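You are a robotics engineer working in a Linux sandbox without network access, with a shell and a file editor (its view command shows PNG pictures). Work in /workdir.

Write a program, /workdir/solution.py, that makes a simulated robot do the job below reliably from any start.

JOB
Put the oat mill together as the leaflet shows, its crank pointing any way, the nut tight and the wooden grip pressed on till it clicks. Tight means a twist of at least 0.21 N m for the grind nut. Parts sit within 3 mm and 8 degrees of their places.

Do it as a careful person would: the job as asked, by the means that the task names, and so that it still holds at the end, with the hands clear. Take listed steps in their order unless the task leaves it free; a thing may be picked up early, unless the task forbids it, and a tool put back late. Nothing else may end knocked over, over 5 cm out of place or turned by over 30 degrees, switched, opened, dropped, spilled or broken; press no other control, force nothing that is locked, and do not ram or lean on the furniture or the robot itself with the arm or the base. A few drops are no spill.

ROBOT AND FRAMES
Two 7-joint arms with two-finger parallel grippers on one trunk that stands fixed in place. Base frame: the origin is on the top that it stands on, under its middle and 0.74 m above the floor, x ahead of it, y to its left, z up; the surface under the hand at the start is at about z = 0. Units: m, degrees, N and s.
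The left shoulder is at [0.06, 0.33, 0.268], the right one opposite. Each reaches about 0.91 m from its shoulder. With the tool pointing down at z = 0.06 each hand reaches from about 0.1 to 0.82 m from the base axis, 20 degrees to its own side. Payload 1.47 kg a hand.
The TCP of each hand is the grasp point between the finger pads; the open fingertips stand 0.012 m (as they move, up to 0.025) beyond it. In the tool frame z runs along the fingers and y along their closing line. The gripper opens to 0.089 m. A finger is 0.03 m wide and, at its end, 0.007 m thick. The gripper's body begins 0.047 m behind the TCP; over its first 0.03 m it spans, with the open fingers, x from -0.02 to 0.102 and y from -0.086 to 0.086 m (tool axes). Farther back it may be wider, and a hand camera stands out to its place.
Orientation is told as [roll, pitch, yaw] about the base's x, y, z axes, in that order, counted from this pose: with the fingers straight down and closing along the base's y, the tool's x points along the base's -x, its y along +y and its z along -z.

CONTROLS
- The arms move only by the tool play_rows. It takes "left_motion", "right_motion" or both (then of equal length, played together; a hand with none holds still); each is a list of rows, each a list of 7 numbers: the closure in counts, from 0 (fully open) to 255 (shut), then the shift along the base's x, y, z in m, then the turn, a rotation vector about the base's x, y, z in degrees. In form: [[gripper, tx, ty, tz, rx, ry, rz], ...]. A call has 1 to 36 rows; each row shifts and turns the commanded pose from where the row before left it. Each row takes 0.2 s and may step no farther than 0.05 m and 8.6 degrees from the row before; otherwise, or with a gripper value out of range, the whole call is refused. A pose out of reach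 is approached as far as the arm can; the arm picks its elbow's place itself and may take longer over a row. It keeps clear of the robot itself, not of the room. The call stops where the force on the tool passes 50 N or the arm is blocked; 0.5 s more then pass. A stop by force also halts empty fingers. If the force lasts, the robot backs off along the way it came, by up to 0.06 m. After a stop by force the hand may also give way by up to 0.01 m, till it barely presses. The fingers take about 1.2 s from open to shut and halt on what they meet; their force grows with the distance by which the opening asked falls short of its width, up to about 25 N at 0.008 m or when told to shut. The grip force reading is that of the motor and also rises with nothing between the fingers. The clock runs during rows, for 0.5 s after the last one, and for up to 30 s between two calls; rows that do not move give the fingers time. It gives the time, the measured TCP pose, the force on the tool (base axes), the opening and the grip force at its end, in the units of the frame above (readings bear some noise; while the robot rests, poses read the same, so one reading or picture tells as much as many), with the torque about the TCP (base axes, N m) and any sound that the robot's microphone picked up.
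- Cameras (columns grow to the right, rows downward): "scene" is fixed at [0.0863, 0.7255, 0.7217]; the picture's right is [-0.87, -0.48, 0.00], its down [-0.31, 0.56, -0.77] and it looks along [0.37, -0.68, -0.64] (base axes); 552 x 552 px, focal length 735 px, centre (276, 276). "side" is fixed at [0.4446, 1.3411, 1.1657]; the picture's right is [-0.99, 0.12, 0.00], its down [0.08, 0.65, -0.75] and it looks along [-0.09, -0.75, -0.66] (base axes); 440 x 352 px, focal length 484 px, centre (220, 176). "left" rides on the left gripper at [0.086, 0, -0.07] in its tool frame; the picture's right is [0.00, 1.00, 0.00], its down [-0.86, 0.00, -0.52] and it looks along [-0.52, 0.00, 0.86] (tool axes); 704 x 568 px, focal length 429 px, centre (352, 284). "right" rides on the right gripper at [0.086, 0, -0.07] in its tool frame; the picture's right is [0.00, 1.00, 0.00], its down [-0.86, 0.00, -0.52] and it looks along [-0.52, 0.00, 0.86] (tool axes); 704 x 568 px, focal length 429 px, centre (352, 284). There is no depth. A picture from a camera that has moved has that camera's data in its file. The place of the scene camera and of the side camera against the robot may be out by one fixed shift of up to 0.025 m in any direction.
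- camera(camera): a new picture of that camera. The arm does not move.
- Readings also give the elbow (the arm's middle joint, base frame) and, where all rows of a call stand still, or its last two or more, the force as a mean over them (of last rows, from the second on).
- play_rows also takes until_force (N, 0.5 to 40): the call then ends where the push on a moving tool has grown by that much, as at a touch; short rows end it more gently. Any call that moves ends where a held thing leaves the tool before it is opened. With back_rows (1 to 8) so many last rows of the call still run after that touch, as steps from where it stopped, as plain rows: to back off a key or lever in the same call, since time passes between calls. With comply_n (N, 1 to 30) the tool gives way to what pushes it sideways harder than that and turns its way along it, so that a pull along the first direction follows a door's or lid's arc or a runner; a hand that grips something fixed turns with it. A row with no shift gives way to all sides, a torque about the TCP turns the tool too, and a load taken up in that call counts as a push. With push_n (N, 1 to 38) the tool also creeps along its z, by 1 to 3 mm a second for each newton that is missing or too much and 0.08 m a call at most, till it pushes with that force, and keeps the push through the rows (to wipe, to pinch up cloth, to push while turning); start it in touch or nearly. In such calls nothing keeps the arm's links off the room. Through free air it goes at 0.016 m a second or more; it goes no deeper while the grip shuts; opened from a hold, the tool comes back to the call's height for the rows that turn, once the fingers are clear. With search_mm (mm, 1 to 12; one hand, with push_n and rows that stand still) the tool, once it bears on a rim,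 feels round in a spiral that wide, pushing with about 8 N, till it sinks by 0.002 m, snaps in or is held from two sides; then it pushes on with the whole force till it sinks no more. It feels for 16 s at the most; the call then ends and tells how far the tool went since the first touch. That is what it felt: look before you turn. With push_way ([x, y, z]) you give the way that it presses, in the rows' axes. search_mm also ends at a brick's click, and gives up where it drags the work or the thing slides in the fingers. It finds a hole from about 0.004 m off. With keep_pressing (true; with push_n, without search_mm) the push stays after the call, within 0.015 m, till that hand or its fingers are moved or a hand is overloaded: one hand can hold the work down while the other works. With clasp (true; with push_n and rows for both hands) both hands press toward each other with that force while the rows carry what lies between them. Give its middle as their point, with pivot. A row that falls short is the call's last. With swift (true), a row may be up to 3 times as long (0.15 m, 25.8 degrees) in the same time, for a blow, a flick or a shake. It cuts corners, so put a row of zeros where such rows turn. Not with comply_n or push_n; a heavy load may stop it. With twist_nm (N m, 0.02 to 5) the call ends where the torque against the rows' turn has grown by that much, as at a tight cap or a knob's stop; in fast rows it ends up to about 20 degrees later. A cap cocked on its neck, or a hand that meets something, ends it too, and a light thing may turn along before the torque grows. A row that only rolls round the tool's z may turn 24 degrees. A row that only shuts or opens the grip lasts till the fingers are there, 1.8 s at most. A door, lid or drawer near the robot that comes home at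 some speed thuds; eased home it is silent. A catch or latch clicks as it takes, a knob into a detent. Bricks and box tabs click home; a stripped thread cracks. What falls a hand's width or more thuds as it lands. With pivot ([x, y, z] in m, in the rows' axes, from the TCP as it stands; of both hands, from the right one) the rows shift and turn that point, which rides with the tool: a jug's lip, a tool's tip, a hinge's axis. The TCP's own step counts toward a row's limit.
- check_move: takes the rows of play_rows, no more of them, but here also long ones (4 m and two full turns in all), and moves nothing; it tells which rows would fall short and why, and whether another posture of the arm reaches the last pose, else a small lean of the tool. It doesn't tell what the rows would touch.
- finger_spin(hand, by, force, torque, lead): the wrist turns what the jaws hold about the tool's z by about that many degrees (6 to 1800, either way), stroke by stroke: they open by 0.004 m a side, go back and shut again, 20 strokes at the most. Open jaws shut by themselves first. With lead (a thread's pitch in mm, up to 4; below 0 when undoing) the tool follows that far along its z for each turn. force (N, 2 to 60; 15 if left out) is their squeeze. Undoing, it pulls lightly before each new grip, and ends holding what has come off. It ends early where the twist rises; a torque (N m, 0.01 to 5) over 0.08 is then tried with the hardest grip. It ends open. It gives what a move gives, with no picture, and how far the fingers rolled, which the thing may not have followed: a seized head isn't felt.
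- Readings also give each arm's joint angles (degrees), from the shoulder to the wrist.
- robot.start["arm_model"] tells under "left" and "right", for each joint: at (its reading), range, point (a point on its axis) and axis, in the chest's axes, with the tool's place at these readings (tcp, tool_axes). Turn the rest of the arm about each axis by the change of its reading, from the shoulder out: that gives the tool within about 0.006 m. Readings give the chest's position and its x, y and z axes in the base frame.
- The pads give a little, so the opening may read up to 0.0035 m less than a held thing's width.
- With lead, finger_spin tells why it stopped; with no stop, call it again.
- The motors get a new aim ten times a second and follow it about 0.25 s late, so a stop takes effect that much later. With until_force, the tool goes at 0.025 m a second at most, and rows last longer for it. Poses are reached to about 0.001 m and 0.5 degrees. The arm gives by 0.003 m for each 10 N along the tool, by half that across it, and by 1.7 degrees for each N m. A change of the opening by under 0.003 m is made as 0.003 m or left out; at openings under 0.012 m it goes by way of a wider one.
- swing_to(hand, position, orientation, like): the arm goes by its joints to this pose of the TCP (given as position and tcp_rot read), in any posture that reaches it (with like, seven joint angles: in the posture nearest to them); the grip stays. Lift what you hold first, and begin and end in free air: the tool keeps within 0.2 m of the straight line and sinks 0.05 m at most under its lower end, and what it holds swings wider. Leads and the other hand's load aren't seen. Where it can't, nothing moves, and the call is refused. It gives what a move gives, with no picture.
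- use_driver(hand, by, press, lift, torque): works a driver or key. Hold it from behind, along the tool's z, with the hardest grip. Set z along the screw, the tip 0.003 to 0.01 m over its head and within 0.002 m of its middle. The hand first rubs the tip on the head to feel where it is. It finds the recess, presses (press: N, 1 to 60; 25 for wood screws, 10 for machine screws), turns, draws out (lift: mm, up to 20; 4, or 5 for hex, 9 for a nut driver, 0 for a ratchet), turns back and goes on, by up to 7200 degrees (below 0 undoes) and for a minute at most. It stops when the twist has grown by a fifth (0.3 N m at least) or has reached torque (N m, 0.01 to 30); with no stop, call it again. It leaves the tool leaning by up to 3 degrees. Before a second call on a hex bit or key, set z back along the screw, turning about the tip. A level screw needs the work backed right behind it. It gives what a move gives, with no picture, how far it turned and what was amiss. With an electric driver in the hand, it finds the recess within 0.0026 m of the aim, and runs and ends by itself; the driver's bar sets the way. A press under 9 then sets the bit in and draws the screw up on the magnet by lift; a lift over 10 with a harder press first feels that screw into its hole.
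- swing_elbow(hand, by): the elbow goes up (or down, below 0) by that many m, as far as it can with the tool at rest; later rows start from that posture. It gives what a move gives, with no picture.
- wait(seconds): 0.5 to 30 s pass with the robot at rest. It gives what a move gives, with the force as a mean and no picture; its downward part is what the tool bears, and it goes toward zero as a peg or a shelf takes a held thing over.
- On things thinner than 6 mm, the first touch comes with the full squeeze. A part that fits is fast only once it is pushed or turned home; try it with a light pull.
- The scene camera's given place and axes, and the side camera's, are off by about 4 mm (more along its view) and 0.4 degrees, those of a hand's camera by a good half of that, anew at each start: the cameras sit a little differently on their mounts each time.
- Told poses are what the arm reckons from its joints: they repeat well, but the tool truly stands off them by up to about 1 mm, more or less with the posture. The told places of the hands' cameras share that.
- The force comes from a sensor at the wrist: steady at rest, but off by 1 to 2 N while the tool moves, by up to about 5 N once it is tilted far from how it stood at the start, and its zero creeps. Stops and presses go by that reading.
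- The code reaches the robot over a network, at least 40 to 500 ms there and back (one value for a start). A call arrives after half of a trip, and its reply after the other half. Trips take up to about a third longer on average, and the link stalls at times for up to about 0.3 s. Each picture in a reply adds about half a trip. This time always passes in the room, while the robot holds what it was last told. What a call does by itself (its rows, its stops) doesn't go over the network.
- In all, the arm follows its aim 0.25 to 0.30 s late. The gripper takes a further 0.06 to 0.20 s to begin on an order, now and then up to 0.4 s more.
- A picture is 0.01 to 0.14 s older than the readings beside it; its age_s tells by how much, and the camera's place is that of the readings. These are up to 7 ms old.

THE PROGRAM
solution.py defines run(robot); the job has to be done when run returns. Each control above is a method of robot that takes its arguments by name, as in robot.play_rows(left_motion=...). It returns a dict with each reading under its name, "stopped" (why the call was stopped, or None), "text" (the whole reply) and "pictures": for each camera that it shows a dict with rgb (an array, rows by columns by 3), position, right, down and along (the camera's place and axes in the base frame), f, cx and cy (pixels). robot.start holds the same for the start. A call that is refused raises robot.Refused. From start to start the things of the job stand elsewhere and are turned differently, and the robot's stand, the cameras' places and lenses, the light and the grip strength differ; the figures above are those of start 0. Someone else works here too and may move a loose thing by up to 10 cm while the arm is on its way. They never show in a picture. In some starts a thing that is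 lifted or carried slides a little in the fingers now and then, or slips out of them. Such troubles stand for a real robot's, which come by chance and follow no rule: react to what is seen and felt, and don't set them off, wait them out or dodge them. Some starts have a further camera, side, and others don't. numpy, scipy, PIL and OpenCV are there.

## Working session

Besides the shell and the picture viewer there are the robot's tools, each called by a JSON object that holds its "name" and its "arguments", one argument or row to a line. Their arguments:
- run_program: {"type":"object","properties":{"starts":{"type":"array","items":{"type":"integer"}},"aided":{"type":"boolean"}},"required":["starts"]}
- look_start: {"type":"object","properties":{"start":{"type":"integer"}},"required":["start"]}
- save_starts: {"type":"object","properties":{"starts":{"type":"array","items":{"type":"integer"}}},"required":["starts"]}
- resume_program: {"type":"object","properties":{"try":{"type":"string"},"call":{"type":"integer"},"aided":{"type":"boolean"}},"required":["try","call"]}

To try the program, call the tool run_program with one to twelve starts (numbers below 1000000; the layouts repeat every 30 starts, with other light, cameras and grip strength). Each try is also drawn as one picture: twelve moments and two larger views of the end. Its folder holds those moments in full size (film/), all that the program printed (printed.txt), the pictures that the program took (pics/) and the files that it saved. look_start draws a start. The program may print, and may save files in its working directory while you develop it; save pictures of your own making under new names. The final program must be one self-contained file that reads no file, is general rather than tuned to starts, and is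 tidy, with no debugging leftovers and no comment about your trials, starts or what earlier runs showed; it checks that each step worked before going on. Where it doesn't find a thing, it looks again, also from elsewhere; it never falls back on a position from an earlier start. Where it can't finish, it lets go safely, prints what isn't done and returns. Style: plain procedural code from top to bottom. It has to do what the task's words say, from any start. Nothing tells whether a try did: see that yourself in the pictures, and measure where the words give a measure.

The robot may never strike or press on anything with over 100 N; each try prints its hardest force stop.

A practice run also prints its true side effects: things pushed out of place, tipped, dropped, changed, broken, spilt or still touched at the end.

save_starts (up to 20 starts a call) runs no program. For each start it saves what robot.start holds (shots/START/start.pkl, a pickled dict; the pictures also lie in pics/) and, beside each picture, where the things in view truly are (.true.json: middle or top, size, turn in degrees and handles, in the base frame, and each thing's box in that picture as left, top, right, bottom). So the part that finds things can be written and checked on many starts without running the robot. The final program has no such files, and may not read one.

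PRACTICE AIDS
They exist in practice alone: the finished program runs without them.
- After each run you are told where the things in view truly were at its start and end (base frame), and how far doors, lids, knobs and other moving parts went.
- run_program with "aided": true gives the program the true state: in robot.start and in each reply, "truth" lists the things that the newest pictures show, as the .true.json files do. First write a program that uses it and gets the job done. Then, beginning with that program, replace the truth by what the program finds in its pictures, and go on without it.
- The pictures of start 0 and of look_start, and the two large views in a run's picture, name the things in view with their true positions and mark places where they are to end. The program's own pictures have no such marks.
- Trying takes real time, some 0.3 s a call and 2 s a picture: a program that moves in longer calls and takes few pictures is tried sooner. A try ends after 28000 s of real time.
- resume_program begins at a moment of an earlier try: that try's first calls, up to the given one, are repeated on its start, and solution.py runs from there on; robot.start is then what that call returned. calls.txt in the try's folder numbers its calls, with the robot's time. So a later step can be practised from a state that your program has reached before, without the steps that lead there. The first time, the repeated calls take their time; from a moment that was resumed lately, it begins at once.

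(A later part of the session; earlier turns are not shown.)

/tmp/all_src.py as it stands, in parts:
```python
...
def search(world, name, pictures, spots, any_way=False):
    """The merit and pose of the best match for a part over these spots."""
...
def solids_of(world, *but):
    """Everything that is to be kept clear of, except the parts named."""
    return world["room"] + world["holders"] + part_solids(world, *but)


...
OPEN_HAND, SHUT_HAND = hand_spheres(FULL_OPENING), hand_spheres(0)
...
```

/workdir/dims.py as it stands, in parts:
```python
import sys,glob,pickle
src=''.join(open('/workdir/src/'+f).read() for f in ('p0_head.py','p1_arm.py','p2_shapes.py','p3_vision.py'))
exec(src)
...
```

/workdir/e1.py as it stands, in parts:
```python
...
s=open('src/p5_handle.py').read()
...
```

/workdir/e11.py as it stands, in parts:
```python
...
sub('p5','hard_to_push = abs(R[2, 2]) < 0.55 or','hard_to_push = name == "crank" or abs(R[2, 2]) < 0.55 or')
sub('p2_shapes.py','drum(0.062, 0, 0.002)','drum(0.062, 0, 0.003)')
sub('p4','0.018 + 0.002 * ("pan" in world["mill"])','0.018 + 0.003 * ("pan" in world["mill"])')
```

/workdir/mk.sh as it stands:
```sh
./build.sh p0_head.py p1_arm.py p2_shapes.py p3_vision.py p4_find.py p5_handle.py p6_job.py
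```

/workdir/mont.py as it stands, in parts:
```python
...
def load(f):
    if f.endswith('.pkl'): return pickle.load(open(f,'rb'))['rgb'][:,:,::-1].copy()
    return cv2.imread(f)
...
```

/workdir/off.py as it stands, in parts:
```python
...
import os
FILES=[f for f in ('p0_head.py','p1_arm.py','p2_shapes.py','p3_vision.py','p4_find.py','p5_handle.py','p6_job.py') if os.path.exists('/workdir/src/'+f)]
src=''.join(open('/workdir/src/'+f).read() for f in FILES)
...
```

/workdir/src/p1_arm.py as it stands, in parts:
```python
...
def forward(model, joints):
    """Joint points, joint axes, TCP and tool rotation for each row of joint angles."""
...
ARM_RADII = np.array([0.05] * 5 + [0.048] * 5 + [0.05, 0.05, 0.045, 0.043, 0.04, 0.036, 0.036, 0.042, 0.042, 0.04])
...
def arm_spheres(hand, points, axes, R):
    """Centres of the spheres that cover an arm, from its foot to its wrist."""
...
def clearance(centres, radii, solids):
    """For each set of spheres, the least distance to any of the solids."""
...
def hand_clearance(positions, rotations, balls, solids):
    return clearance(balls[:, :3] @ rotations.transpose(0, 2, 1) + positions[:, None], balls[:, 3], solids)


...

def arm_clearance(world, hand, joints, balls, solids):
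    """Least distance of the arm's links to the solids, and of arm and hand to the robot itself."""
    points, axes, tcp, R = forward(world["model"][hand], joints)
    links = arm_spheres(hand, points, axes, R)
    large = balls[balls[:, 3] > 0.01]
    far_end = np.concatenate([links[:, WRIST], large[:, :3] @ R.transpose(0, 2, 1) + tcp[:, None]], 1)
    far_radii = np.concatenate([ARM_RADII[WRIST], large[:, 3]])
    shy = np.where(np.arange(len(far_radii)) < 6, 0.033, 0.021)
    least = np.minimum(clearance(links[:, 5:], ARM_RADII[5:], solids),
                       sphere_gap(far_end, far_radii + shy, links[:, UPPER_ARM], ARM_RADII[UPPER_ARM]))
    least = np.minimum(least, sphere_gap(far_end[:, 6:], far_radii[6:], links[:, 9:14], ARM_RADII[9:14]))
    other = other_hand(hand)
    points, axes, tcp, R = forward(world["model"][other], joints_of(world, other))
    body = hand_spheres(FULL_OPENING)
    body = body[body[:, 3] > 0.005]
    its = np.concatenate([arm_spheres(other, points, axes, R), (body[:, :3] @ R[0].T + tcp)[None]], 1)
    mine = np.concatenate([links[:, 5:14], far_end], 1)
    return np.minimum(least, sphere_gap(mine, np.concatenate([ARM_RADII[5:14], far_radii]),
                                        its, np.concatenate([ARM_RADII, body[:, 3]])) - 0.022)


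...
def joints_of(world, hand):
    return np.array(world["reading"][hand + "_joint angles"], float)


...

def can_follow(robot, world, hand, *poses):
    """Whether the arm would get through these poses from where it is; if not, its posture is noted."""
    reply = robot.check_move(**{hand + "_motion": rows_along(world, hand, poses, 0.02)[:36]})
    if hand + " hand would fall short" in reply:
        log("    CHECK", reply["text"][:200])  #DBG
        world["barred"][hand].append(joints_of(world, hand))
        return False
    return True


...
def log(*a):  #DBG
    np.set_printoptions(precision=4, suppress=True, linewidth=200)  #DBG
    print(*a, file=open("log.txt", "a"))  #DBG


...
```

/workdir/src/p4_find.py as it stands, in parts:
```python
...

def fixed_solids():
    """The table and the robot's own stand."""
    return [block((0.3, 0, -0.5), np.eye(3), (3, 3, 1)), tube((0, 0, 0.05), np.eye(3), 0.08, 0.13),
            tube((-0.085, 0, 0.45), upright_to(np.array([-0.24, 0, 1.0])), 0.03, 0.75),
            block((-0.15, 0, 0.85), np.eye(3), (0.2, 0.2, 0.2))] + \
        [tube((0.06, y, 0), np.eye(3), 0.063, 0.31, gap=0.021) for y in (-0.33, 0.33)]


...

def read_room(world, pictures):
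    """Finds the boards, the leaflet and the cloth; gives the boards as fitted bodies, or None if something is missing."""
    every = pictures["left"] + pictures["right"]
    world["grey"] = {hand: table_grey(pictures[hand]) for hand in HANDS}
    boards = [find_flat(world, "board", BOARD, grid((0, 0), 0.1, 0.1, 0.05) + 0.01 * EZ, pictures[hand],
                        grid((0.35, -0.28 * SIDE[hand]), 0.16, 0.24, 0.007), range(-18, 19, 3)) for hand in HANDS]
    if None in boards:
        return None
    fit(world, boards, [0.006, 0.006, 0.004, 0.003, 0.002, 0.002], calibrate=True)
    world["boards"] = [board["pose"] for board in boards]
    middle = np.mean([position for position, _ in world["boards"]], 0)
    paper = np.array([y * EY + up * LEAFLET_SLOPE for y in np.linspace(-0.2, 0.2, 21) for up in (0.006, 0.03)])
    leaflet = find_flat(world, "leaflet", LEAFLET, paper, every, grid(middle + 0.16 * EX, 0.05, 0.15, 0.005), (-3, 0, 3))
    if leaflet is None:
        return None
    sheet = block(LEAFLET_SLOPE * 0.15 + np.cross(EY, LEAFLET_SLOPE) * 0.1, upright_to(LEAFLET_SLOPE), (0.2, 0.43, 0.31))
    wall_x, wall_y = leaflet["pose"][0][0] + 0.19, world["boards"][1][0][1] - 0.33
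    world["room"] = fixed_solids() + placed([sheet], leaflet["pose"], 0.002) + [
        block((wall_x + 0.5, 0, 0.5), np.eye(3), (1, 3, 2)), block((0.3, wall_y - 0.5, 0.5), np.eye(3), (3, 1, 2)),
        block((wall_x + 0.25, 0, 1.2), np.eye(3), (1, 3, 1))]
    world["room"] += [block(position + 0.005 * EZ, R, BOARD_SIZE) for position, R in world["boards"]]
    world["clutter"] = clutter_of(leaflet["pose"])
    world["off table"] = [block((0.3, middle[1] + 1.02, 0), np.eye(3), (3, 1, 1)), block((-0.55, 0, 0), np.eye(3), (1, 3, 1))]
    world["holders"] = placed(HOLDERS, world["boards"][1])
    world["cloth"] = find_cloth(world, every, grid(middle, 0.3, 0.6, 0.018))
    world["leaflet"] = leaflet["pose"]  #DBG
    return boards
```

{"name": "run_program", "arguments": {
  "starts": [0,2,4,9,14,18,26,29],
  "aided": true
}}

```text
start 0: the program ran to its end; ended at 1389 s after 556 calls; force stops 0; side effects: pressed on light switch with the arm or base; picture: runs/042_start0/film.png
truly, at the start (base frame, m): mill stand middle [0.413, -0.018, 0.085], turned -164.0 degrees; flour pan middle [0.452, 0.319, 0.023], turned -166.0 degrees; grey bed stone middle [0.312, 0.207, 0.019], turned -100.0 degrees; square drive sleeve middle [0.468, -0.345, 0.044], turned -90.0 degrees; beige runner stone middle [0.244, 0.258, 0.016], turned -24.0 degrees; copper hopper middle [0.404, -0.252, 0.026], turned 166.0 degrees; black crank middle [0.468, -0.224, 0.033], turned -90.0 degrees; white collar middle [0.31, -0.204, 0.015], turned 120.0 degrees; grind nut middle [0.264, -0.322, 0.011], turned 150.0 degrees; wooden grip middle [0.494, -0.117, 0.013], turned 76.0 degrees; parts board middle [0.393, 0.263, 0.005], turned -100.0 degrees; oat mill leaflet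 middle [0.643, 0.0, 0.133], turned -90.0 degrees; parts board middle [0.393, -0.275, 0.013], turned -90.0 degrees; teal washcloth middle [0.355, -0.48, 0.023], its own corners [[0.35, -0.489, 0.003], [0.463, -0.502, 0.005], [0.404, -0.533, 0.036], [0.226, -0.507, 0.003]], 26% lying open
truly, at the end (base frame, m): mill stand middle [0.414, -0.019, 0.085], turned -165.0 degrees; flour pan middle [0.414, -0.018, 0.031], turned 148.0 degrees; grey bed stone middle [0.414, -0.019, 0.065], turned -16.0 degrees; square drive sleeve middle [0.415, -0.019, 0.108], turned -46.0 degrees; beige runner stone middle [0.415, -0.019, 0.085], turned 43.0 degrees; copper hopper middle [0.415, -0.019, 0.112], turned -137.0 degrees; black crank middle [0.435, -0.04, 0.14], turned -46.0 degrees; white collar middle [0.414, -0.018, 0.148], turned 120.0 degrees; grind nut middle [0.414, -0.019, 0.16], turned 64.0 degrees; wooden grip middle [0.461, -0.066, 0.151], turned 118.0 degrees
test drop bed 0
Mishap: the grey bed stone is not in the fingers
test drop crank 0
Mishap: the black crank is not in the fingers
test drop nut 0
Mishap: the grind nut is not in the fingers
test drop grip 0
Mishap: the wooden grip is not in the fingers
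The oat mill is put together.

start 2: the program ran to its end; ended at 1374 s after 598 calls; force stops 0; side effects: none; picture: runs/042_start2/film.png
truly, at the start (base frame, m): mill stand middle [0.352, -0.061, 0.085], turned -49.0 degrees; flour pan middle [0.483, 0.261, 0.023], turned -117.0 degrees; grey bed stone middle [0.234, 0.123, 0.009], turned 103.0 degrees; square drive sleeve middle [0.457, -0.453, 0.044], turned -93.0 degrees; beige runner stone middle [0.28, 0.233, 0.02], turned -17.0 degrees; copper hopper middle [0.392, -0.337, 0.026], turned -111.0 degrees; black crank middle [0.463, -0.332, 0.033], turned -93.0 degrees; white collar middle [0.311, -0.376, 0.015], turned -93.0 degrees; grind nut middle [0.272, -0.34, 0.018], turned 82.0 degrees; wooden grip middle [0.305, -0.43, 0.023], turned 26.0 degrees; parts board middle [0.386, -0.38, 0.013], turned -93.0 degrees; oat mill leaflet middle [0.643, -0.1, 0.133], turned -90.0 degrees; parts board middle [0.406, 0.191, 0.005], turned -89.0 degrees; teal washcloth middle [0.355, -0.58, 0.023], its own corners [[0.35, -0.589, 0.003], [0.463, -0.602, 0.005], [0.404, -0.633, 0.036], [0.226, -0.607, 0.003]], 26% lying open
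truly, at the end (base frame, m): mill stand middle [0.352, -0.061, 0.085], turned -49.0 degrees; flour pan middle [0.352, -0.061, 0.031], turned -162.0 degrees; grey bed stone middle [0.352, -0.061, 0.065], turned 60.0 degrees; square drive sleeve middle [0.351, -0.061, 0.107], turned -38.0 degrees; beige runner stone middle [0.351, -0.061, 0.085], turned 53.0 degrees; copper hopper middle [0.351, -0.061, 0.112], turned -41.0 degrees; black crank middle [0.329, -0.043, 0.14], turned 141.0 degrees; white collar middle [0.351, -0.06, 0.148], turned 67.0 degrees; grind nut middle [0.352, -0.061, 0.16], turned -27.0 degrees; wooden grip middle [0.3, -0.019, 0.151], turned 127.0 degrees
test drop crank 0
Mishap: the black crank is not in the fingers
test drop collar 0
Mishap: the white collar is not in the fingers
test drop nut 0
Mishap: the grind nut is not in the fingers
Mishap: the fingers can't get round the grind nut
test drop grip 0
Mishap: the wooden grip is not in the fingers
The oat mill is put together.

start 4: the program ran to its end; ended at 1487 s after 648 calls; force stops 0; side effects: none; picture: runs/042_start4/film.png
truly, at the start (base frame, m): mill stand middle [0.25, -0.053, 0.085], turned -165.0 degrees; flour pan middle [0.455, 0.273, 0.023], turned 52.0 degrees; grey bed stone middle [0.271, 0.168, 0.019], turned -170.0 degrees; square drive sleeve middle [0.418, -0.395, 0.044], turned -90.0 degrees; beige runner stone middle [0.185, 0.149, 0.011], turned 95.0 degrees; copper hopper middle [0.278, -0.24, 0.026], turned 108.0 degrees; black crank middle [0.418, -0.274, 0.033], turned -90.0 degrees; wooden grip middle [0.482, -0.225, 0.016], turned -15.0 degrees; oat mill leaflet middle [0.593, -0.05, 0.133], turned -90.0 degrees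; parts board middle [0.343, -0.325, 0.013], turned -90.0 degrees; parts board middle [0.352, 0.225, 0.005], turned -94.0 degrees; teal washcloth middle [0.305, -0.53, 0.023], its own corners [[0.3, -0.539, 0.003], [0.413, -0.552, 0.005], [0.354, -0.583, 0.036], [0.176, -0.557, 0.003]], 26% lying open
truly, at the end (base frame, m): mill stand middle [0.25, -0.052, 0.085], turned -165.0 degrees; flour pan middle [0.25, -0.053, 0.031], turned -140.0 degrees; grey bed stone middle [0.25, -0.053, 0.065], turned -163.0 degrees; square drive sleeve middle [0.25, -0.052, 0.107], turned -2.0 degrees; beige runner stone middle [0.25, -0.052, 0.085], turned -94.0 degrees; copper hopper middle [0.25, -0.052, 0.112], turned 88.0 degrees; black crank middle [0.249, -0.081, 0.14], turned -92.0 degrees; white collar middle [0.249, -0.052, 0.148], turned 111.0 degrees; grind nut middle [0.25, -0.052, 0.16], turned -166.0 degrees; wooden grip middle [0.248, -0.118, 0.151], turned 177.0 degrees
test drop crank 0
Mishap: the black crank is not in the fingers
test drop collar 0
Mishap: the white collar is not in the fingers
Mishap: the fingers can't get round the white collar
test drop nut 0
Mishap: the grind nut is not in the fingers
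Mishap: there is no place for the grind nut
test drop grip 0
Mishap: the wooden grip is not in the fingers
Mishap: the fingers can't get round the wooden grip
The oat mill is put together.

start 9: the program ran to its end; ended at 1419 s after 540 calls; force stops 0; side effects: none; picture: runs/042_start9/film.png
truly, at the start (base frame, m): mill stand middle [0.424, -0.023, 0.085], turned 163.0 degrees; flour pan middle [0.423, 0.235, 0.023], turned -54.0 degrees; grey bed stone middle [0.233, 0.216, 0.009], turned 125.0 degrees; square drive sleeve middle [0.478, -0.337, 0.044], turned -92.0 degrees; beige runner stone middle [0.265, 0.304, 0.019], turned 86.0 degrees; copper hopper middle [0.36, -0.172, 0.026], turned -100.0 degrees; black crank middle [0.482, -0.216, 0.033], turned -92.0 degrees; white collar middle [0.172, -0.256, 0.005], turned -159.0 degrees; grind nut middle [0.247, -0.238, 0.008], turned -41.0 degrees; wooden grip middle [0.42, -0.207, 0.023], turned -168.0 degrees; parts board middle [0.405, -0.264, 0.013], turned -92.0 degrees; parts board middle [0.393, 0.275, 0.005], turned -90.0 degrees; oat mill leaflet middle [0.649, -0.019, 0.133], turned -90.0 degrees; teal washcloth middle [0.355, -0.48, 0.023], its own corners [[0.35, -0.489, 0.003], [0.463, -0.502, 0.005], [0.404, -0.533, 0.036], [0.226, -0.507, 0.003]], 26% lying open
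truly, at the end (base frame, m): mill stand middle [0.424, -0.023, 0.085], turned 163.0 degrees; flour pan middle [0.425, -0.024, 0.031], turned -83.0 degrees; grey bed stone middle [0.424, -0.024, 0.065], turned -39.0 degrees; square drive sleeve middle [0.424, -0.024, 0.108], turned 14.0 degrees; beige runner stone middle [0.425, -0.024, 0.085], turned 104.0 degrees; copper hopper middle [0.424, -0.023, 0.112], turned -76.0 degrees; black crank middle [0.417, 0.004, 0.14], turned 104.0 degrees; white collar middle [0.424, -0.022, 0.148], turned 168.0 degrees; grind nut middle [0.424, -0.023, 0.16], turned 29.0 degrees; wooden grip middle [0.408, 0.04, 0.151], turned -49.0 degrees
test drop bed 0
Mishap: the grey bed stone is not in the fingers
test drop sleeve 0
Mishap: the square drive sleeve is not in the fingers
Mishap: the fingers can't get round the square drive sleeve
test drop crank 0
Mishap: the black crank is not in the fingers
test drop grip 0
Mishap: the wooden grip is not in the fingers
The oat mill is put together.

start 14: the program ran to its end; ended at 2015 s after 880 calls; force stops 1, the hardest at 50 N; side effects: pressed on light switch rocker1 with the arm or base; picture: runs/042_start14/film.png
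truly, at the start (base frame, m): mill stand middle [0.381, -0.047, 0.085], turned 95.0 degrees; flour pan middle [0.435, 0.2, 0.023], turned -106.0 degrees; grey bed stone middle [0.294, 0.217, 0.019], turned -166.0 degrees; square drive sleeve middle [0.484, -0.366, 0.044], turned -87.0 degrees; beige runner stone middle [0.265, 0.316, 0.019], turned 125.0 degrees; copper hopper middle [0.388, -0.272, 0.026], turned -174.0 degrees; black crank middle [0.478, -0.245, 0.033], turned -87.0 degrees; white collar middle [0.242, -0.259, 0.005], turned -49.0 degrees; grind nut middle [0.22, -0.209, 0.008], turned -4.0 degrees; wooden grip middle [0.414, -0.395, 0.023], turned -111.0 degrees; parts board middle [0.392, 0.263, 0.005], turned -92.0 degrees; parts board middle [0.406, -0.3, 0.013], turned -87.0 degrees; oat mill leaflet middle [0.648, -0.003, 0.133], turned -91.0 degrees; teal washcloth middle [0.355, -0.48, 0.023], its own corners [[0.35, -0.489, 0.003], [0.463, -0.502, 0.005], [0.404, -0.533, 0.036], [0.226, -0.507, 0.003]], 26% lying open
truly, at the end (base frame, m): mill stand middle [0.381, -0.047, 0.085], turned 95.0 degrees; flour pan middle [0.382, -0.046, 0.031], turned -136.0 degrees; grey bed stone middle [0.381, -0.047, 0.065], turned 135.0 degrees; square drive sleeve middle [0.382, -0.047, 0.107], turned 73.0 degrees; beige runner stone middle [0.382, -0.047, 0.085], turned 165.0 degrees; copper hopper middle [0.382, -0.047, 0.112], turned -108.0 degrees; black crank middle [0.41, -0.055, 0.14], turned -17.0 degrees; white collar middle [0.382, -0.047, 0.148], turned -85.0 degrees; grind nut middle [0.381, -0.047, 0.16], turned 67.0 degrees; wooden grip middle [0.409, -0.011, 0.034], turned 67.0 degrees
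test drop sleeve 0
Mishap: the square drive sleeve is not in the fingers
Mishap: the square drive sleeve is not in the fingers
test drop crank 0
Mishap: the black crank is not in the fingers
Mishap: the fingers can't get round the black crank
test drop collar 0
Mishap: the white collar is not in the fingers
test drop nut 0
Mishap: the grind nut is not in the fingers
Mishap: the fingers can't get round the wooden grip
test drop grip 2
Mishap: the wooden grip is not in the fingers
Mishap: the fingers can't get round the wooden grip
Mishap: the fingers can't get round the wooden grip
Mishap: the fingers can't get round the wooden grip
Mishap: the fingers can't get round the wooden grip
Mishap: the fingers can't get round the wooden grip
Mishap: the fingers can't get round the wooden grip
Mishap: the fingers can't get round the wooden grip
Mishap: the fingers can't get round the wooden grip
Stopped, as the fingers can't get round the wooden grip. Not done: wooden grip.

start 18: the program ran to its end; ended at 1436 s after 559 calls; force stops 0; side effects: none; picture: runs/042_start18/film.png
truly, at the start (base frame, m): mill stand middle [0.422, 0.018, 0.085], turned -60.0 degrees; flour pan middle [0.466, 0.388, 0.023], turned -62.0 degrees; grey bed stone middle [0.284, 0.254, 0.019], turned -86.0 degrees; square drive sleeve middle [0.464, -0.363, 0.044], turned -95.0 degrees; beige runner stone middle [0.289, 0.334, 0.021], turned -23.0 degrees; copper hopper middle [0.401, -0.183, 0.026], turned -177.0 degrees; black crank middle [0.473, -0.243, 0.033], turned -95.0 degrees; white collar middle [0.295, -0.247, 0.015], turned 144.0 degrees; grind nut middle [0.258, -0.188, 0.008], turned 46.0 degrees; wooden grip middle [0.401, -0.392, 0.023], turned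 80.0 degrees; parts board middle [0.396, 0.295, 0.005], turned -86.0 degrees; parts board middle [0.394, -0.288, 0.013], turned -95.0 degrees; oat mill leaflet middle [0.643, 0.0, 0.133], turned -90.0 degrees
truly, at the end (base frame, m): mill stand middle [0.422, 0.019, 0.085], turned -60.0 degrees; flour pan middle [0.422, 0.018, 0.031], turned -122.0 degrees; grey bed stone middle [0.423, 0.019, 0.065], turned -129.0 degrees; square drive sleeve middle [0.422, 0.019, 0.108], turned -45.0 degrees; beige runner stone middle [0.422, 0.019, 0.085], turned -43.0 degrees; copper hopper middle [0.422, 0.019, 0.112], turned -135.0 degrees; black crank middle [0.442, -0.001, 0.14], turned -45.0 degrees; white collar middle [0.422, 0.019, 0.148], turned 156.0 degrees; grind nut middle [0.422, 0.019, 0.16], turned -60.0 degrees; wooden grip middle [0.468, -0.027, 0.151], turned 68.0 degrees
test drop bed 0
Mishap: the grey bed stone is not in the fingers
test drop runner 0
Mishap: the beige runner stone is not in the fingers
test drop crank 0
Mishap: the black crank is not in the fingers
test drop grip 0
Mishap: the wooden grip is not in the fingers
The oat mill is put together.

start 26: the program ran to its end; ended at 1684 s after 637 calls; force stops 0; side effects: none; picture: runs/042_start26/film.png
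truly, at the start (base frame, m): mill stand middle [0.324, -0.076, 0.085], turned 104.0 degrees; flour pan middle [0.379, 0.227, 0.023], turned -73.0 degrees; grey bed stone middle [0.254, 0.187, 0.019], turned 10.0 degrees; square drive sleeve middle [0.427, -0.382, 0.044], turned -85.0 degrees; beige runner stone middle [0.244, 0.26, 0.021], turned 14.0 degrees; copper hopper middle [0.288, -0.429, 0.026], turned 45.0 degrees; black crank middle [0.417, -0.261, 0.033], turned -85.0 degrees; white collar middle [0.219, -0.282, 0.012], turned -84.0 degrees; grind nut middle [0.253, -0.33, 0.018], turned -143.0 degrees; wooden grip middle [0.469, -0.402, 0.023], turned -72.0 degrees; oat mill leaflet middle [0.594, -0.057, 0.133], turned -90.0 degrees; parts board middle [0.347, -0.318, 0.013], turned -85.0 degrees; parts board middle [0.332, 0.255, 0.005], turned -81.0 degrees
truly, at the end (base frame, m): mill stand middle [0.324, -0.076, 0.085], turned 104.0 degrees; flour pan middle [0.325, -0.076, 0.031], turned -128.0 degrees; grey bed stone middle [0.325, -0.076, 0.065], turned -75.0 degrees; square drive sleeve middle [0.324, -0.076, 0.107], turned -34.0 degrees; beige runner stone middle [0.325, -0.076, 0.085], turned 147.0 degrees; copper hopper middle [0.324, -0.075, 0.112], turned 56.0 degrees; black crank middle [0.308, -0.099, 0.14], turned -125.0 degrees; white collar middle [0.325, -0.076, 0.148], turned -105.0 degrees; grind nut middle [0.324, -0.076, 0.16], turned 84.0 degrees; wooden grip middle [0.287, -0.129, 0.151], turned 28.0 degrees; bath bomb press leaflet middle [0.592, 0.4, 0.893], turned -90.0 degrees
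test drop bed 0
Mishap: the grey bed stone is not in the fingers
Mishap: the fingers can't get round the grey bed stone
test drop crank 0
Mishap: the black crank is not in the fingers
test drop nut 0
Mishap: the grind nut is not in the fingers
Mishap: there is no place for the grind nut
test drop grip 0
Mishap: the wooden grip is not in the fingers
The oat mill is put together.

start 29: the program ran to its end; ended at 1874 s after 839 calls; force stops 0; side effects: none; picture: runs/042_start29/film.png
truly, at the start (base frame, m): mill stand middle [0.361, -0.097, 0.085], turned 109.0 degrees; flour pan middle [0.471, 0.221, 0.023], turned 69.0 degrees; grey bed stone middle [0.237, 0.172, 0.009], turned 12.0 degrees; square drive sleeve middle [0.468, -0.445, 0.044], turned -90.0 degrees; beige runner stone middle [0.322, 0.21, 0.021], turned -100.0 degrees; copper hopper middle [0.404, -0.454, 0.026], turned 3.0 degrees; black crank middle [0.468, -0.324, 0.033], turned -90.0 degrees; white collar middle [0.194, -0.331, 0.005], turned 133.0 degrees; grind nut middle [0.265, -0.316, 0.013], turned -142.0 degrees; wooden grip middle [0.299, -0.427, 0.023], turned -35.0 degrees; parts board middle [0.393, -0.375, 0.013], turned -90.0 degrees; oat mill leaflet middle [0.653, -0.095, 0.133], turned -90.0 degrees; parts board middle [0.39, 0.168, 0.005], turned -100.0 degrees; teal washcloth middle [0.355, -0.58, 0.023], its own corners [[0.35, -0.589, 0.003], [0.463, -0.602, 0.005], [0.404, -0.633, 0.036], [0.226, -0.607, 0.003]], 26% lying open
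truly, at the end (base frame, m): 
test drop bed 0
Mishap: the grey bed stone is not in the fingers
test drop runner 0
Mishap: the beige runner stone is not in the fingers
Mishap: the fingers can't get round the beige runner stone
test drop crank 0
Mishap: the black crank is not in the fingers
test drop collar 0
Mishap: the white collar is not in the fingers
test drop nut 2
Mishap: the grind nut is not in the fingers
Mishap: the fingers can't get round the grind nut
Mishap: the fingers can't get round the grind nut
Mishap: the fingers can't get round the grind nut
Mishap: the fingers can't get round the grind nut
Mishap: the fingers can't get round the grind nut
Mishap: the fingers can't get round the grind nut
Mishap: the fingers can't get round the grind nut
Mishap: the fingers can't get round the grind nut
Mishap: the fingers can't get round the grind nut
Stopped, as the fingers can't get round the grind nut. Not done: grind nut, wooden grip.
```

```bash
cd /workdir && grep -n -i -B3 -A2 "force" runs/042_start14/log.txt | grep -v "lower\|SEARCH" | grep -i -B3 -A2 "50 N\|passed\|overload" | cut -c1-200 | head -12; grep -n -i "stop" runs/042_start14/calls.txt | grep -v "touch\|until\|twist\|torque" | head -5 | cut -c1-200; grep -h -i -A12 'light switch' shots/*/pics/*.true.json 2>/dev/null | tr -d ' \n' | cut -c1-600; echo; python3 - <<'E'
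src=''.join(open('/workdir/src/'+f).read() for f in ('p1_arm.py','p2_shapes.py','p4_find.py'))
for n in ('can_follow','fixed_solids','read_room'):
    i=src.find('def %s('%n); j=src.find('\n\n\n',i)
    print('\n'.join(l for l in src[i:j].split('\n') if '#DBG' not in l) if i>=0 else 'no '+n)
E
```

```text
def can_follow(robot, world, hand, *poses):
    """Whether the arm would get through these poses from where it is; if not, its posture is noted."""
    reply = robot.check_move(**{hand + "_motion": rows_along(world, hand, poses, 0.02)[:36]})
    if hand + " hand would fall short" in reply:
        world["barred"][hand].append(joints_of(world, hand))
        return False
    return True
def fixed_solids():
    """The table and the robot's own stand."""
    return [block((0.3, 0, -0.5), np.eye(3), (3, 3, 1)), tube((0, 0, 0.05), np.eye(3), 0.08, 0.13),
            tube((-0.085, 0, 0.45), upright_to(np.array([-0.24, 0, 1.0])), 0.03, 0.75),
            block((-0.15, 0, 0.85), np.eye(3), (0.2, 0.2, 0.2))] + \
        [tube((0.06, y, 0), np.eye(3), 0.063, 0.31, gap=0.021) for y in (-0.33, 0.33)]
def read_room(world, pictures):
    """Finds the boards, the leaflet and the cloth; gives the boards as fitted bodies, or None if something is missing."""
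    every = pictures["left"] + pictures["right"]
    world["grey"] = {hand: table_grey(pictures[hand]) for hand in HANDS}
    boards = [find_flat(world, "board", BOARD, grid((0, 0), 0.1, 0.1, 0.05) + 0.01 * EZ, pictures[hand],
                        grid((0.35, -0.28 * SIDE[hand]), 0.16, 0.24, 0.007), range(-18, 19, 3)) for hand in HANDS]
    if None in boards:
        return None
    fit(world, boards, [0.006, 0.006, 0.004, 0.003, 0.002, 0.002], calibrate=True)
    world["boards"] = [board["pose"] for board in boards]
    middle = np.mean([position for position, _ in world["boards"]], 0)
    paper = np.array([y * EY + up * LEAFLET_SLOPE for y in np.linspace(-0.2, 0.2, 21) for up in (0.006, 0.03)])
    leaflet = find_flat(world, "leaflet", LEAFLET, paper, every, grid(middle + 0.16 * EX, 0.05, 0.15, 0.005), (-3, 0, 3))
    if leaflet is None:
        return None
    sheet = block(LEAFLET_SLOPE * 0.15 + np.cross(EY, LEAFLET_SLOPE) * 0.1, upright_to(LEAFLET_SLOPE), (0.2, 0.43, 0.31))
    wall_x, wall_y = leaflet["pose"][0][0] + 0.19, world["boards"][1][0][1] - 0.33
    world["room"] = fixed_solids() + placed([sheet], leaflet["pose"], 0.002) + [
        block((wall_x + 0.5, 0, 0.5), np.eye(3), (1, 3, 2)), block((0.3, wall_y - 0.5, 0.5), np.eye(3), (3, 1, 2)),
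        block((wall_x + 0.25, 0, 1.2), np.eye(3), (1, 3, 1))]
    world["room"] += [block(position + 0.005 * EZ, R, BOARD_SIZE) for position, R in world["boards"]]
    world["clutter"] = clutter_of(leaflet["pose"])
    world["off table"] = [block((0.3, middle[1] + 1.02, 0), np.eye(3), (3, 1, 1)), block((-0.55, 0, 0), np.eye(3), (1, 3, 1))]
    world["holders"] = placed(HOLDERS, world["boards"][1])
    world["cloth"] = find_cloth(world, every, grid(middle, 0.3, 0.6, 0.018))
    return boards
```

View /workdir/start0/pics/000_side.png

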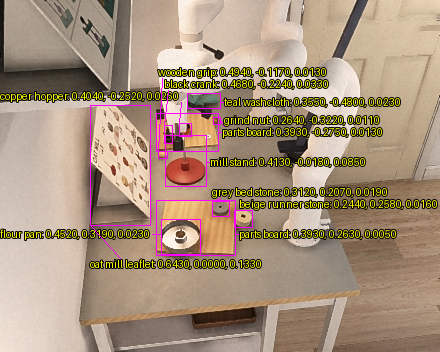

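```bash
cd /workdir && grep -n -B7 -A1 "DROP sleeve" runs/042_start14/log.txt | cut -c1-220; grep -n -i "stop" runs/042_start0/log.txt | grep -v "lower\|spin" | head -5 | cut -c1-200; ls runs/042_start14/film; python3 -c "
from PIL import Image
import glob
fs=sorted(glob.glob('runs/042_start14/film/*.png'))
W=Image.new('RGB',(1256,568))
W.paste(Image.open(fs[3]).convert('RGB'),(0,0)); W.paste(Image.open(fs[-1]).convert('RGB'),(552,0)); W.save('v/a.png')"
```

```text
131-  at grasp None 1.01 0.8 [-0.4 -0.4  0.3]
132-    fingers 0 255 0.0139
133-  closed 0.0139 [-0.2 -0.2  0.5] hold [-0.0406  0.     67.5183] was y 0.05059520807459972
134-    move miss [-0.3  0.2 -0.5 -0.   0.2  0. ] None
135-    move miss [-0.3  0.1 -0.3 -0.   0.2  0. ] None
136-  lifted 0.0139 [-0.5 -0.3 -0.7]
137-    move miss [-2.9  7.7 -2.3  1.7 18.4  0.8] stopped in row 11 (right hand): the arm was blocked (forearm on something outside); the co
138:DROP sleeve 0 [ 0.5395 -0.3537  0.112 ]
139-    fingers 0.026000000000000002 180 0.0264
465:    move miss [ -9.9   0.2   4.8 -45.3  -8.3   1.3] stopped in row 7 (right hand): the arm was blocked (forearm on something outside); the com
468:    move miss [ -2.8  12.3 -34.   -0.6   0.1   0.5] stopped in row 2 (right hand): the arm was blocked (forearm on something outside); the com
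678:    SEARCH ['the right tool went since the first touch: [-0.0011, -0.002, 0.0002]', 'hardest press of base, trunk or arm so far: 227 N', 'stops so far: 2', 'stopped in row 2 (right hand): it sank 
00_0s.png
01_75s.png
02_118s.png
03_191s.png
04_300s.png
05_414s.png
06_653s.png
07_862s.png
08_1140s.png
09_1409s.png
10_1654s.png
11_2015s.png
```

View /workdir/v/a.png

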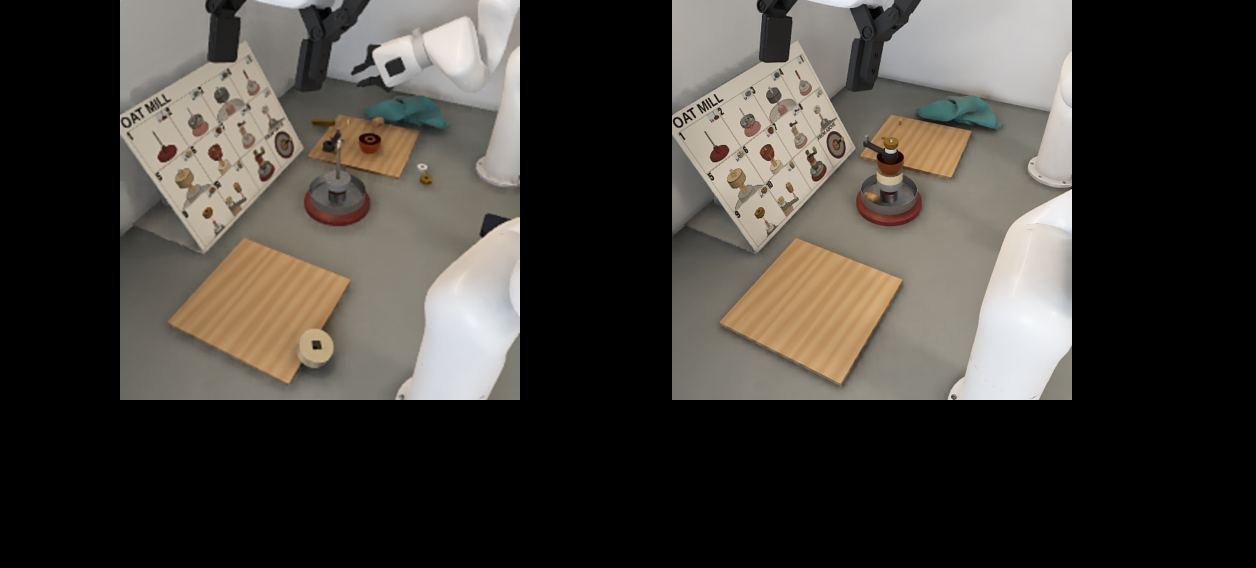

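```bash
cd /workdir && rm src/x_drop.py src/x_drop2.py && ./mk.sh && python3 - <<'E'
import glob,re
for d in sorted(glob.glob('runs/0[234]*')):
    try: L=open(d+'/log.txt').read().split('\n')
    except OSError: continue
    drops=[i for i,l in enumerate(L) if l.startswith('DROP ')]
    b=[(i,re.search(r'blocked \(([^)]*)',l).group(1) if re.search(r'blocked \(([^)]*)',l) else l[:60],min([i-k for k in drops],key=abs,default=None)) for i,l in enumerate(L) if 'blocked' in l]
    h=re.findall(r'hardest press of base, trunk or arm so far: (\d+)','\n'.join(L))
    if b or h: print(d,b,h[-1:])
E
grep -l -i "blocked" runs/03[289]*/calls.txt runs/04*/calls.txt; python3 - <<'E'
src=open('/workdir/src/p1_arm.py').read()
for n in ('arm_clearance','plan'):
    i=src.find('def %s('%n); j=src.find('\n\n\n',i)
    print('\n'.join(l for l in src[i:j].split('\n') if '#DBG' not in l) if i>=0 else 'no '+n)
E
grep -n "^def " src/p1_arm.py | cut -d' ' -f2 | cut -d'(' -f1 | tr '\n' ' '
```

```text
runs/026_start8 [(358, "arm near the robot's body", None), (370, "arm near the robot's body", None), (388, "arm near the robot's body", None), (390, "arm near the robot's body", None), (424, "hand on the robot's body", None), (426, "hand on the robot's body", None), (442, "hand on the robot's body", None), (444, "hand on the robot's body", None), (460, "hand on the robot's body", None), (462, "hand on the robot's body", None), (474, "arm near the robot's body", None), (506, "arm near the robot's body", None), (520, "arm near the robot's body", None), (556, "hand on the robot's body", None), (558, "hand on the robot's body", None), (588, "arm near the robot's body", None), (602, "arm near the robot's body", None), (620, "hand on the robot's body", None), (622, "hand on the robot's body", None), (638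, "hand on the robot's body", None), (640, "hand on the robot's body", None), (656, "arm near the robot's body", None), (658, "arm near the robot's body", None), (670, "arm near the robot's body", None), (688, "hand on the robot's body", None), (690, "hand on the robot's body", None), (702, "arm near the robot's body", None), (720, "hand on the robot's body", None), (722, "hand on the robot's body", None), (734, "arm near the robot's body", None), (748, "arm near the robot's body", None), (766, "hand on the robot's body", None), (768, "hand on the robot's body", None), (784, "hand on the robot's body", None), (786, "hand on the robot's body", None), (802, "hand on the robot's body", None), (804, "hand on the robot's body", None), (816, "arm near the robot's body", None), (830, "arm near the robot's body", None), (848, "hand on the robot's body", None), (850, "hand on the robot's body", None), (866, "hand on the robot's body", None), (868, "hand on the robot's body", None), (884, "hand on the robot's body", None), (886, "hand on the robot's body", None), (898, "arm near the robot's body", None), (916, "hand on the robot's body", None), (918, "hand on the robot's body", None), (934, "hand on the robot's body", None), (936, "hand on the robot's body", None), (1029, "hand on the robot's body", None), (1031, "hand on the robot's body", None), (1047, "hand on the robot's body", None), (1049, "hand on the robot's body", None), (1061, "arm near the robot's body", None)] []
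runs/028_start8 [(35, "arm near the robot's body", None), (37, "arm near the robot's body", None), (66, "arm near the robot's body", None), (168, "hand on the robot's body", None), (216, "hand on the robot's body", None)] []
runs/030_start17 [(454, '    move miss [-0.1 -0.5  1.5 -0.2  0.1 -0.2] stopped in row', None), (456, '  at grasp stopped in row 2 (left hand): the arm was blocked', None)] []
runs/041_start13 [(441, '    move miss [ -3.1  -0.5 -66.6   0.    0.5   0.1] stopped ', -68), (442, 'hand on something outside', -67), (443, 'hand on something outside', -66)] []
runs/041_start20 [(531, 'swing off stopped (right hand): the arm was blocked; the com', 95)] []
runs/042_start0 [(464, 'forearm on something outside', -1), (467, 'forearm on something outside', 2)] ['227']
runs/042_start14 [(136, 'forearm on something outside', -1)] ['648']
runs/042_start18 [(547, 'hand on something outside', 2)] []
runs/042_start26 [(712, 'hand on something outside', 2)] []
def arm_clearance(world, hand, joints, balls, solids):
    """Least distance of the arm's links to the solids, and of arm and hand to the robot itself."""
    points, axes, tcp, R = forward(world["model"][hand], joints)
    links = arm_spheres(hand, points, axes, R)
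    large = balls[balls[:, 3] > 0.01]
    far_end = np.concatenate([links[:, WRIST], large[:, :3] @ R.transpose(0, 2, 1) + tcp[:, None]], 1)
    far_radii = np.concatenate([ARM_RADII[WRIST], large[:, 3]])
    shy = np.where(np.arange(len(far_radii)) < 6, 0.033, 0.021)
    least = np.minimum(clearance(links[:, 5:], ARM_RADII[5:], solids),
                       sphere_gap(far_end, far_radii + shy, links[:, UPPER_ARM], ARM_RADII[UPPER_ARM]))
    least = np.minimum(least, sphere_gap(far_end[:, 6:], far_radii[6:], links[:, 9:14], ARM_RADII[9:14]))
    other = other_hand(hand)
    points, axes, tcp, R = forward(world["model"][other], joints_of(world, other))
    body = hand_spheres(FULL_OPENING)
    body = body[body[:, 3] > 0.005]
    its = np.concatenate([arm_spheres(other, points, axes, R), (body[:, :3] @ R[0].T + tcp)[None]], 1)
    mine = np.concatenate([links[:, 5:14], far_end], 1)
    return np.minimum(least, sphere_gap(mine, np.concatenate([ARM_RADII[5:14], far_radii]),
                                        its, np.concatenate([ARM_RADII, body[:, 3]])) - 0.022)
def plan(world, hand, routes, costs, balls, solids):
    """The best route that the arm can reach and follow, as (cost, index, postures that lead to it), or None."""
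    order, ranked = np.argsort(costs), []
    for batch in np.split(order[:330], (30, 90, 190)):
        if len(batch) and not (len(ranked) > 2 and ranked[0][0] < costs[batch[0]] + 1.0):
            found = best_postures(world, hand, [routes[k] for k in batch], np.asarray(costs)[batch], balls, solids, 4)
            ranked = sorted(ranked + [(cost, batch[k], posture) for cost, k, posture in found], key=lambda r: r[0])
    for cost, index, posture in ranked[:6]:
        path = joint_path(world, hand, posture, balls, solids)
        if path:
            return cost, index, path
    return None
forward inverse arm_spheres fingertip hand_spheres tube block clearance sphere_gap hand_clearance other_hand arm_clearance joint_strain posture_seeds best_postures joint_path joints_of tool_pose force_on opening_of play take_reply rows_along can_follow move swing_step swing plan closure_for set_fingers set_opening new_world log raw 
```

```bash
cd /workdir && sed -n 432,447p runs/041_start13/log.txt | cut -c1-210; echo; sed -n 524,535p runs/041_start20/log.txt | cut -c1-250; echo; for s in 4 26; do grep -B7 "MISHAP there is no place" runs/042_start$s/log.txt | grep -v "move miss" | cut -c1-170;  grep -A9 "MISHAP there is no place" runs/042_start$s/log.txt | grep "set down\|let go" | cut -c1-170; done; for s in 2 4 9 14 26 29; do grep -h -E "^ pinch|pinch stopped" runs/042_start$s/log.txt | cut -c1-60 | head -4; done
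```

```text
  in hand 0.0 0.86 [ 0.2193  0.1708 -0.35  ] [-0.0106 -0.1226  0.3828]
  in hand 0.05 0.86 [ 0.5419  0.1389 -0.399 ] [-0.0192 -0.1627  0.3103]
 set down crank by ends False tilts [-68.] 80
  posture left 0.91 0.01 [ 46.  49. -50. 104.  -0.  95. 139.] path 3
    move miss [-0.   0.1 -0.6  0.   0.1 -0.1] None
    lower 0.02 None [ 0.1 -1.3  0.4] [396.4295 416.7773  19.6364]
    lower 0.009 stopped in row 6 (left hand): the force on the tool changed by as much as was asked; the commanded pose now lies on the row's line, as far along as the tool got [ 0.  -1.7  1.2] [396.3295 416.47
  let go True [-0.8027  0.4644  0.3741]
    fingers 0.05 111 0.0508
    move miss [-2.9 -0.5  0.1  0.1  0.3  0.2] None
    move miss [ -3.1  -0.5 -66.6   0.    0.5   0.1] stopped in row 2 (left hand): the arm was blocked; the commanded pose is now the measured 
    move miss [-37.2  11.2 -12.3   0.1   0.5   0.3] stopped in row 2 (left hand): the arm was blocked (hand on something outside); the command
    move miss [-31.7   4.8 -44.9   0.2   2.4   1. ] stopped in row 6 (left hand): the arm was blocked (hand on something outside); the command
  picture 74 left t 994.1 cpu 425 07:47:33
  look at crank 0.82 [390.9 412.3   0. ] [0. 0. 1.] -17.7 moved 11.9 ERR [ 0.5 -0.5 -0.5] tilt 0/0
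  posture left 1.82 1.14 [  1. -15. -16. 152.  -6.  42. -27.] path 1

  look at collar 0.97 [371.4 -48.4  29. ] [-0.  0. -1.] -133.5 moved 1.4 ERR [-1.6  0.6 -1.5] tilt 179/0
  posture right 5.58 4.9 [ 98. -26. -81. 163. -53.   3.   1.] path 3
  picture 91 right t 863.0 cpu 250 07:38:31
  look at collar 0.93 [371.6 -48.5  29. ] [-0.  0. -1.] -133.6 moved 0.3 ERR [-1.4  0.5 -1.5] tilt 179/0
MISHAP the fingers can't get round the white collar
    move miss [-0.1 -0.2 -0.1 -0.1  0.  -0. ] None
DUMP mishap7 t 875.5
  posture right 0.5 0.0 [ 26. -46.  -8. 142.  10.  75. -62.] path 3
swing off stopped (right hand): the arm was blocked; the commanded pose is now the measured one [ 72.7963 -49.1693 -41.3906 147.8927 -35.2363  53.1976  -8.1232] [ 87.2 -49.7 -53.4 155.2 -43.   36.9   1. ]
  posture right 0.49 0.0 [ 26. -46.  -8. 142.  10.  75. -62.] path 3
  picture 92 right t 882.5 cpu 260 07:39:09
  posture right 0.15 0.0 [ 17. -47.  -7. 144.  -6.  64.   3.] path 1

  lifted 0.0154 [-0.4  0.1 -0.6]
 set down nut by ends True tilts (55, 63, 90) 248
  posture right 0.51 0.07 [  62.   10.  -18.  130.  -23.   68. -122.] path None
  posture right 0.57 0.07 [  60.   18.  -24.  119.   -7.   77. -111.] path None
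  posture right 0.6 0.07 [ 45. -14. -33. 158.  49.  36. -29.] path None
  posture right 0.61 0.07 [ 28.   0. -18. 142.  39.  58. -48.] path None
MISHAP there is no place for the grind nut
 set down nut by ends True tilts (55, 63, 90) 248
  let go True [ 0.0033 -0.8161  0.5779]
  lifted 0.0148 [-0.1 -0.1 -0.7]
 set down nut by ends True tilts (55, 63, 90) 230
  posture right 0.73 0.32 [  52.   -4.  -19.  142.  -17.   75. -108.] path None
  posture right 0.73 0.26 [  33.  -10.  -20.  148.  -30.   70. -118.] path None
  posture right 0.74 0.26 [  25.   -0.  -20.  138.  -15.   75. -107.] path None
  posture right 0.76 0.26 [  38.  -24.  -20.  161.  -46.   65. -131.] path None
MISHAP there is no place for the grind nut
 set down nut by ends True tilts (55, 63, 90) 230
  let go True [-0.407  -0.7098  0.575 ]
 pinch nut True 0.014 [ 0.1895 -0.1923  0.0338] [ 0.1364 -0.
 pinch grip True 0.014 [ 0.3068 -0.4233  0.0438] [-0.1316 -0
 pinch nut True 0.014 [ 0.0519 -0.169   0.0339] [ 0.3171 -0.
 pinch grip True 0.014 [ 0.4822 -0.2708  0.0343] [-0.1853  0
 pinch sleeve True 0.014 [ 0.5373 -0.3631  0.0303] [-0.2085 
 pinch grip True 0.014 [ 0.4136 -0.1997  0.0435] [ 0.1752 -0
 pinch sleeve True 0.014 [ 0.551  -0.3421  0.0332] [-0.0001 
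 pinch crank True 0.014 [ 0.5562 -0.2549  0.0364] [ 0.0601 -
 pinch grip True 0.014 [ 0.4094 -0.3987  0.0437] [-0.0324  0
 pinch bed True 0.014 [0.3902 0.2383 0.0547] [-0.0145  0.001
 pinch nut True 0.008 [ 0.0543 -0.2159  0.0341] [ 0.401  -0.
 pinch grip True 0.014 [ 0.4631 -0.4016  0.0437] [ 0.0725 -0
 pinch runner True 0.014 [0.1679 0.3789 0.0417] [-0.0875 -0.
 pinch nut False 0.008 [ 0.3869 -0.0634  0.0549] [-0.3114 -0
  pinch stopped [0.0052 0.0036 0.0157]
 pinch nut False 0.008 [ 0.3835 -0.0615  0.0523] [-0.0395 -0
```

```bash
cd /workdir && cat > t_blk.py <<'E'
exec(open('off.py').read())
w=pickle.load(open('runs/041_start20/world_mishap7.pkl','rb'))
a=joints_of(w,'right'); print(a)
got=np.array([72.7963,-49.1693,-41.3906,147.8927,-35.2363,53.1976,-8.1232]); want=np.array([87.2,-49.7,-53.4,155.2,-43.,36.9,1.])
k=1 if abs(a).max()>7 else np.pi/180
for q in (a,(a+got*k)/2,got*k,want*k):
    pts,ax,tcp,R=forward(w['model']['right'],q[None]); links=arm_spheres('right',pts,ax,R)
    print(tcp[0],R[0][:,2],'arm',arm_clearance(w,'right',q[None],OPEN_HAND,solids_of(w)),'room only',clearance(links[:,5:],ARM_RADII[5:],solids_of(w)),'hand',hand_clearance(tcp,R,OPEN_HAND,solids_of(w)),'min y',(links[0,:,1]-ARM_RADII).min())
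E
python3 t_blk.py; python3 - <<'E'
src=open('/workdir/src/p1_arm.py').read()
for n in ('best_postures','swing_step','swing'):
    i=src.find('def %s('%n); j=src.find('\n\n\n',i)
    print('\n'.join(l for l in src[i:j].split('\n') if '#DBG' not in l) if i>=0 else 'no '+n)
E
```

```text
[ 85.8 -52.5 -53.7 156.5 -43.6  38.3   0.2]
[ 0.3538 -0.0876  0.2202] [ 0.2074  0.4537 -0.8667] arm [-0.0432] room only [-0.0432] hand [0.0809] min y -0.6332638388039024
[ 0.3797 -0.1239  0.2429] [ 0.2566  0.3554 -0.8988] arm [-0.0391] room only [-0.0391] hand [0.1083] min y -0.6291622816569746
[ 0.3937 -0.1585  0.2678] [ 0.2805  0.2604 -0.9239] arm [-0.0317] room only [-0.0317] hand [0.1364] min y -0.6217956579391383
[ 0.3575 -0.0779  0.2221] [ 0.2156  0.4471 -0.8681] arm [-0.0332] room only [-0.0332] hand [0.0746] min y -0.6232908052206519
def best_postures(world, hand, routes, costs, balls, solids, count=3):
    """Ranks routes (equally long lists of tool poses) with the posture in which each should begin."""
    model, now = world["model"][hand], joints_of(world, hand)
    seeds = [np.vstack([posture_seeds(world, hand, route[0][0]), now]) for route in routes]
    which = np.repeat(np.arange(len(routes)), len(seeds[0]))
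    positions = np.array([[p for p, _ in route] for route in routes])
    rotations = np.array([[R for _, R in route] for route in routes])
    joints = np.vstack(seeds)
    facing = forward(model, joints)[3].transpose(0, 2, 1) @ rotations[which, 0]
    joints[:, 6] += SIDE[hand] * np.degrees(np.arctan2(facing[:, 1, 0], facing[:, 0, 0]))
    first = joints = wrap(inverse(model, positions[which, 0], rotations[which, 0], joints, 22)[0])
    total = np.asarray(costs, float)[which] + np.abs(first - now) @ np.array([2, 2, 2, 1, 2, 1, 1]) / 900
    total += 1.0 * (first[:, 5] < 0)
    for barred in world["barred"][hand]:
        total += 6.0 * (np.abs(first - barred).max(1) < 25)
    worst = np.zeros(len(which))
    for k in range(positions.shape[1]):
        before = joints
        joints, miss, manipulability = inverse(model, positions[which, k], rotations[which, k], joints, 5)
        room = arm_clearance(world, hand, joints, balls, solids)
        strain = joint_strain(model, joints) + (np.maximum(1 - room / 0.04, 0) * 1.5) ** 2
        strain += np.maximum(0.05 - manipulability, 0) * 50 + (joints[:, 2] / 120) ** 2 * 0.4
        strain += 100.0 * ((miss > 0.001) | (room < 0.004) | (np.abs(joints - before).max(1) > 45))
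        worst = np.maximum(worst, strain)
        keep = worst < 50
        which, first, joints, total, worst = which[keep], first[keep], joints[keep], total[keep], worst[keep]
        if not len(which):
            return []
    ranked = []
    for k in np.argsort(total + worst):
        if all(which[k] != index or np.abs(first[k] - q).max() > 40 for _, index, q in ranked):
            ranked.append((total[k] + worst[k], which[k], first[k]))
            if len(ranked) == count:
                break
    return ranked
def swing_step(robot, world, hand, joints):
    """One swing to a posture, in halves if it is refused as a whole; tells whether it arrived."""
    _, _, tcp, R = forward(world["model"][hand], joints)
    angles = Rotation.from_matrix(R[0] @ TOOL_DOWN).as_euler("xyz", degrees=True)
    try:
        take_reply(world, robot.swing_to(hand=hand, position=tcp[0].tolist(), orientation=angles.tolist(),
                                         like=joints.tolist()))
    except robot.Refused:
        now = joints_of(world, hand)
        return np.abs(joints - now).max() > 12 and swing_step(robot, world, hand, (now + joints) / 2) and \
            np.abs(joints - joints_of(world, hand)).max() < 0.8 * np.abs(joints - now).max() and \
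            swing_step(robot, world, hand, joints)
    arrived = np.linalg.norm(tool_pose(world, hand)[0] - tcp[0]) < 0.002
    world["aim"][hand] = (tcp[0], R[0]) if arrived else tool_pose(world, hand)
    return not world["reading"]["stopped"] and np.abs(joints_of(world, hand) - joints).max() < 20
def swing(robot, world, hand, path):
    """Follows a list of postures in short swings; tells whether it arrived. A goal that the arm shuns is noted."""
    world["parked"].discard(hand)
    for goal in path:
        start = joints_of(world, hand)
        count = math.ceil(np.max(np.abs(goal - start) / (40, 40, 40, 40, 55, 55, 100)))
        for joints in np.linspace(start, goal, count + 1)[1:]:
            if not swing_step(robot, world, hand, joints):
                world["barred"][hand] += [path[-1]] * (not world["reading"]["stopped"])
                return False
    return True
```

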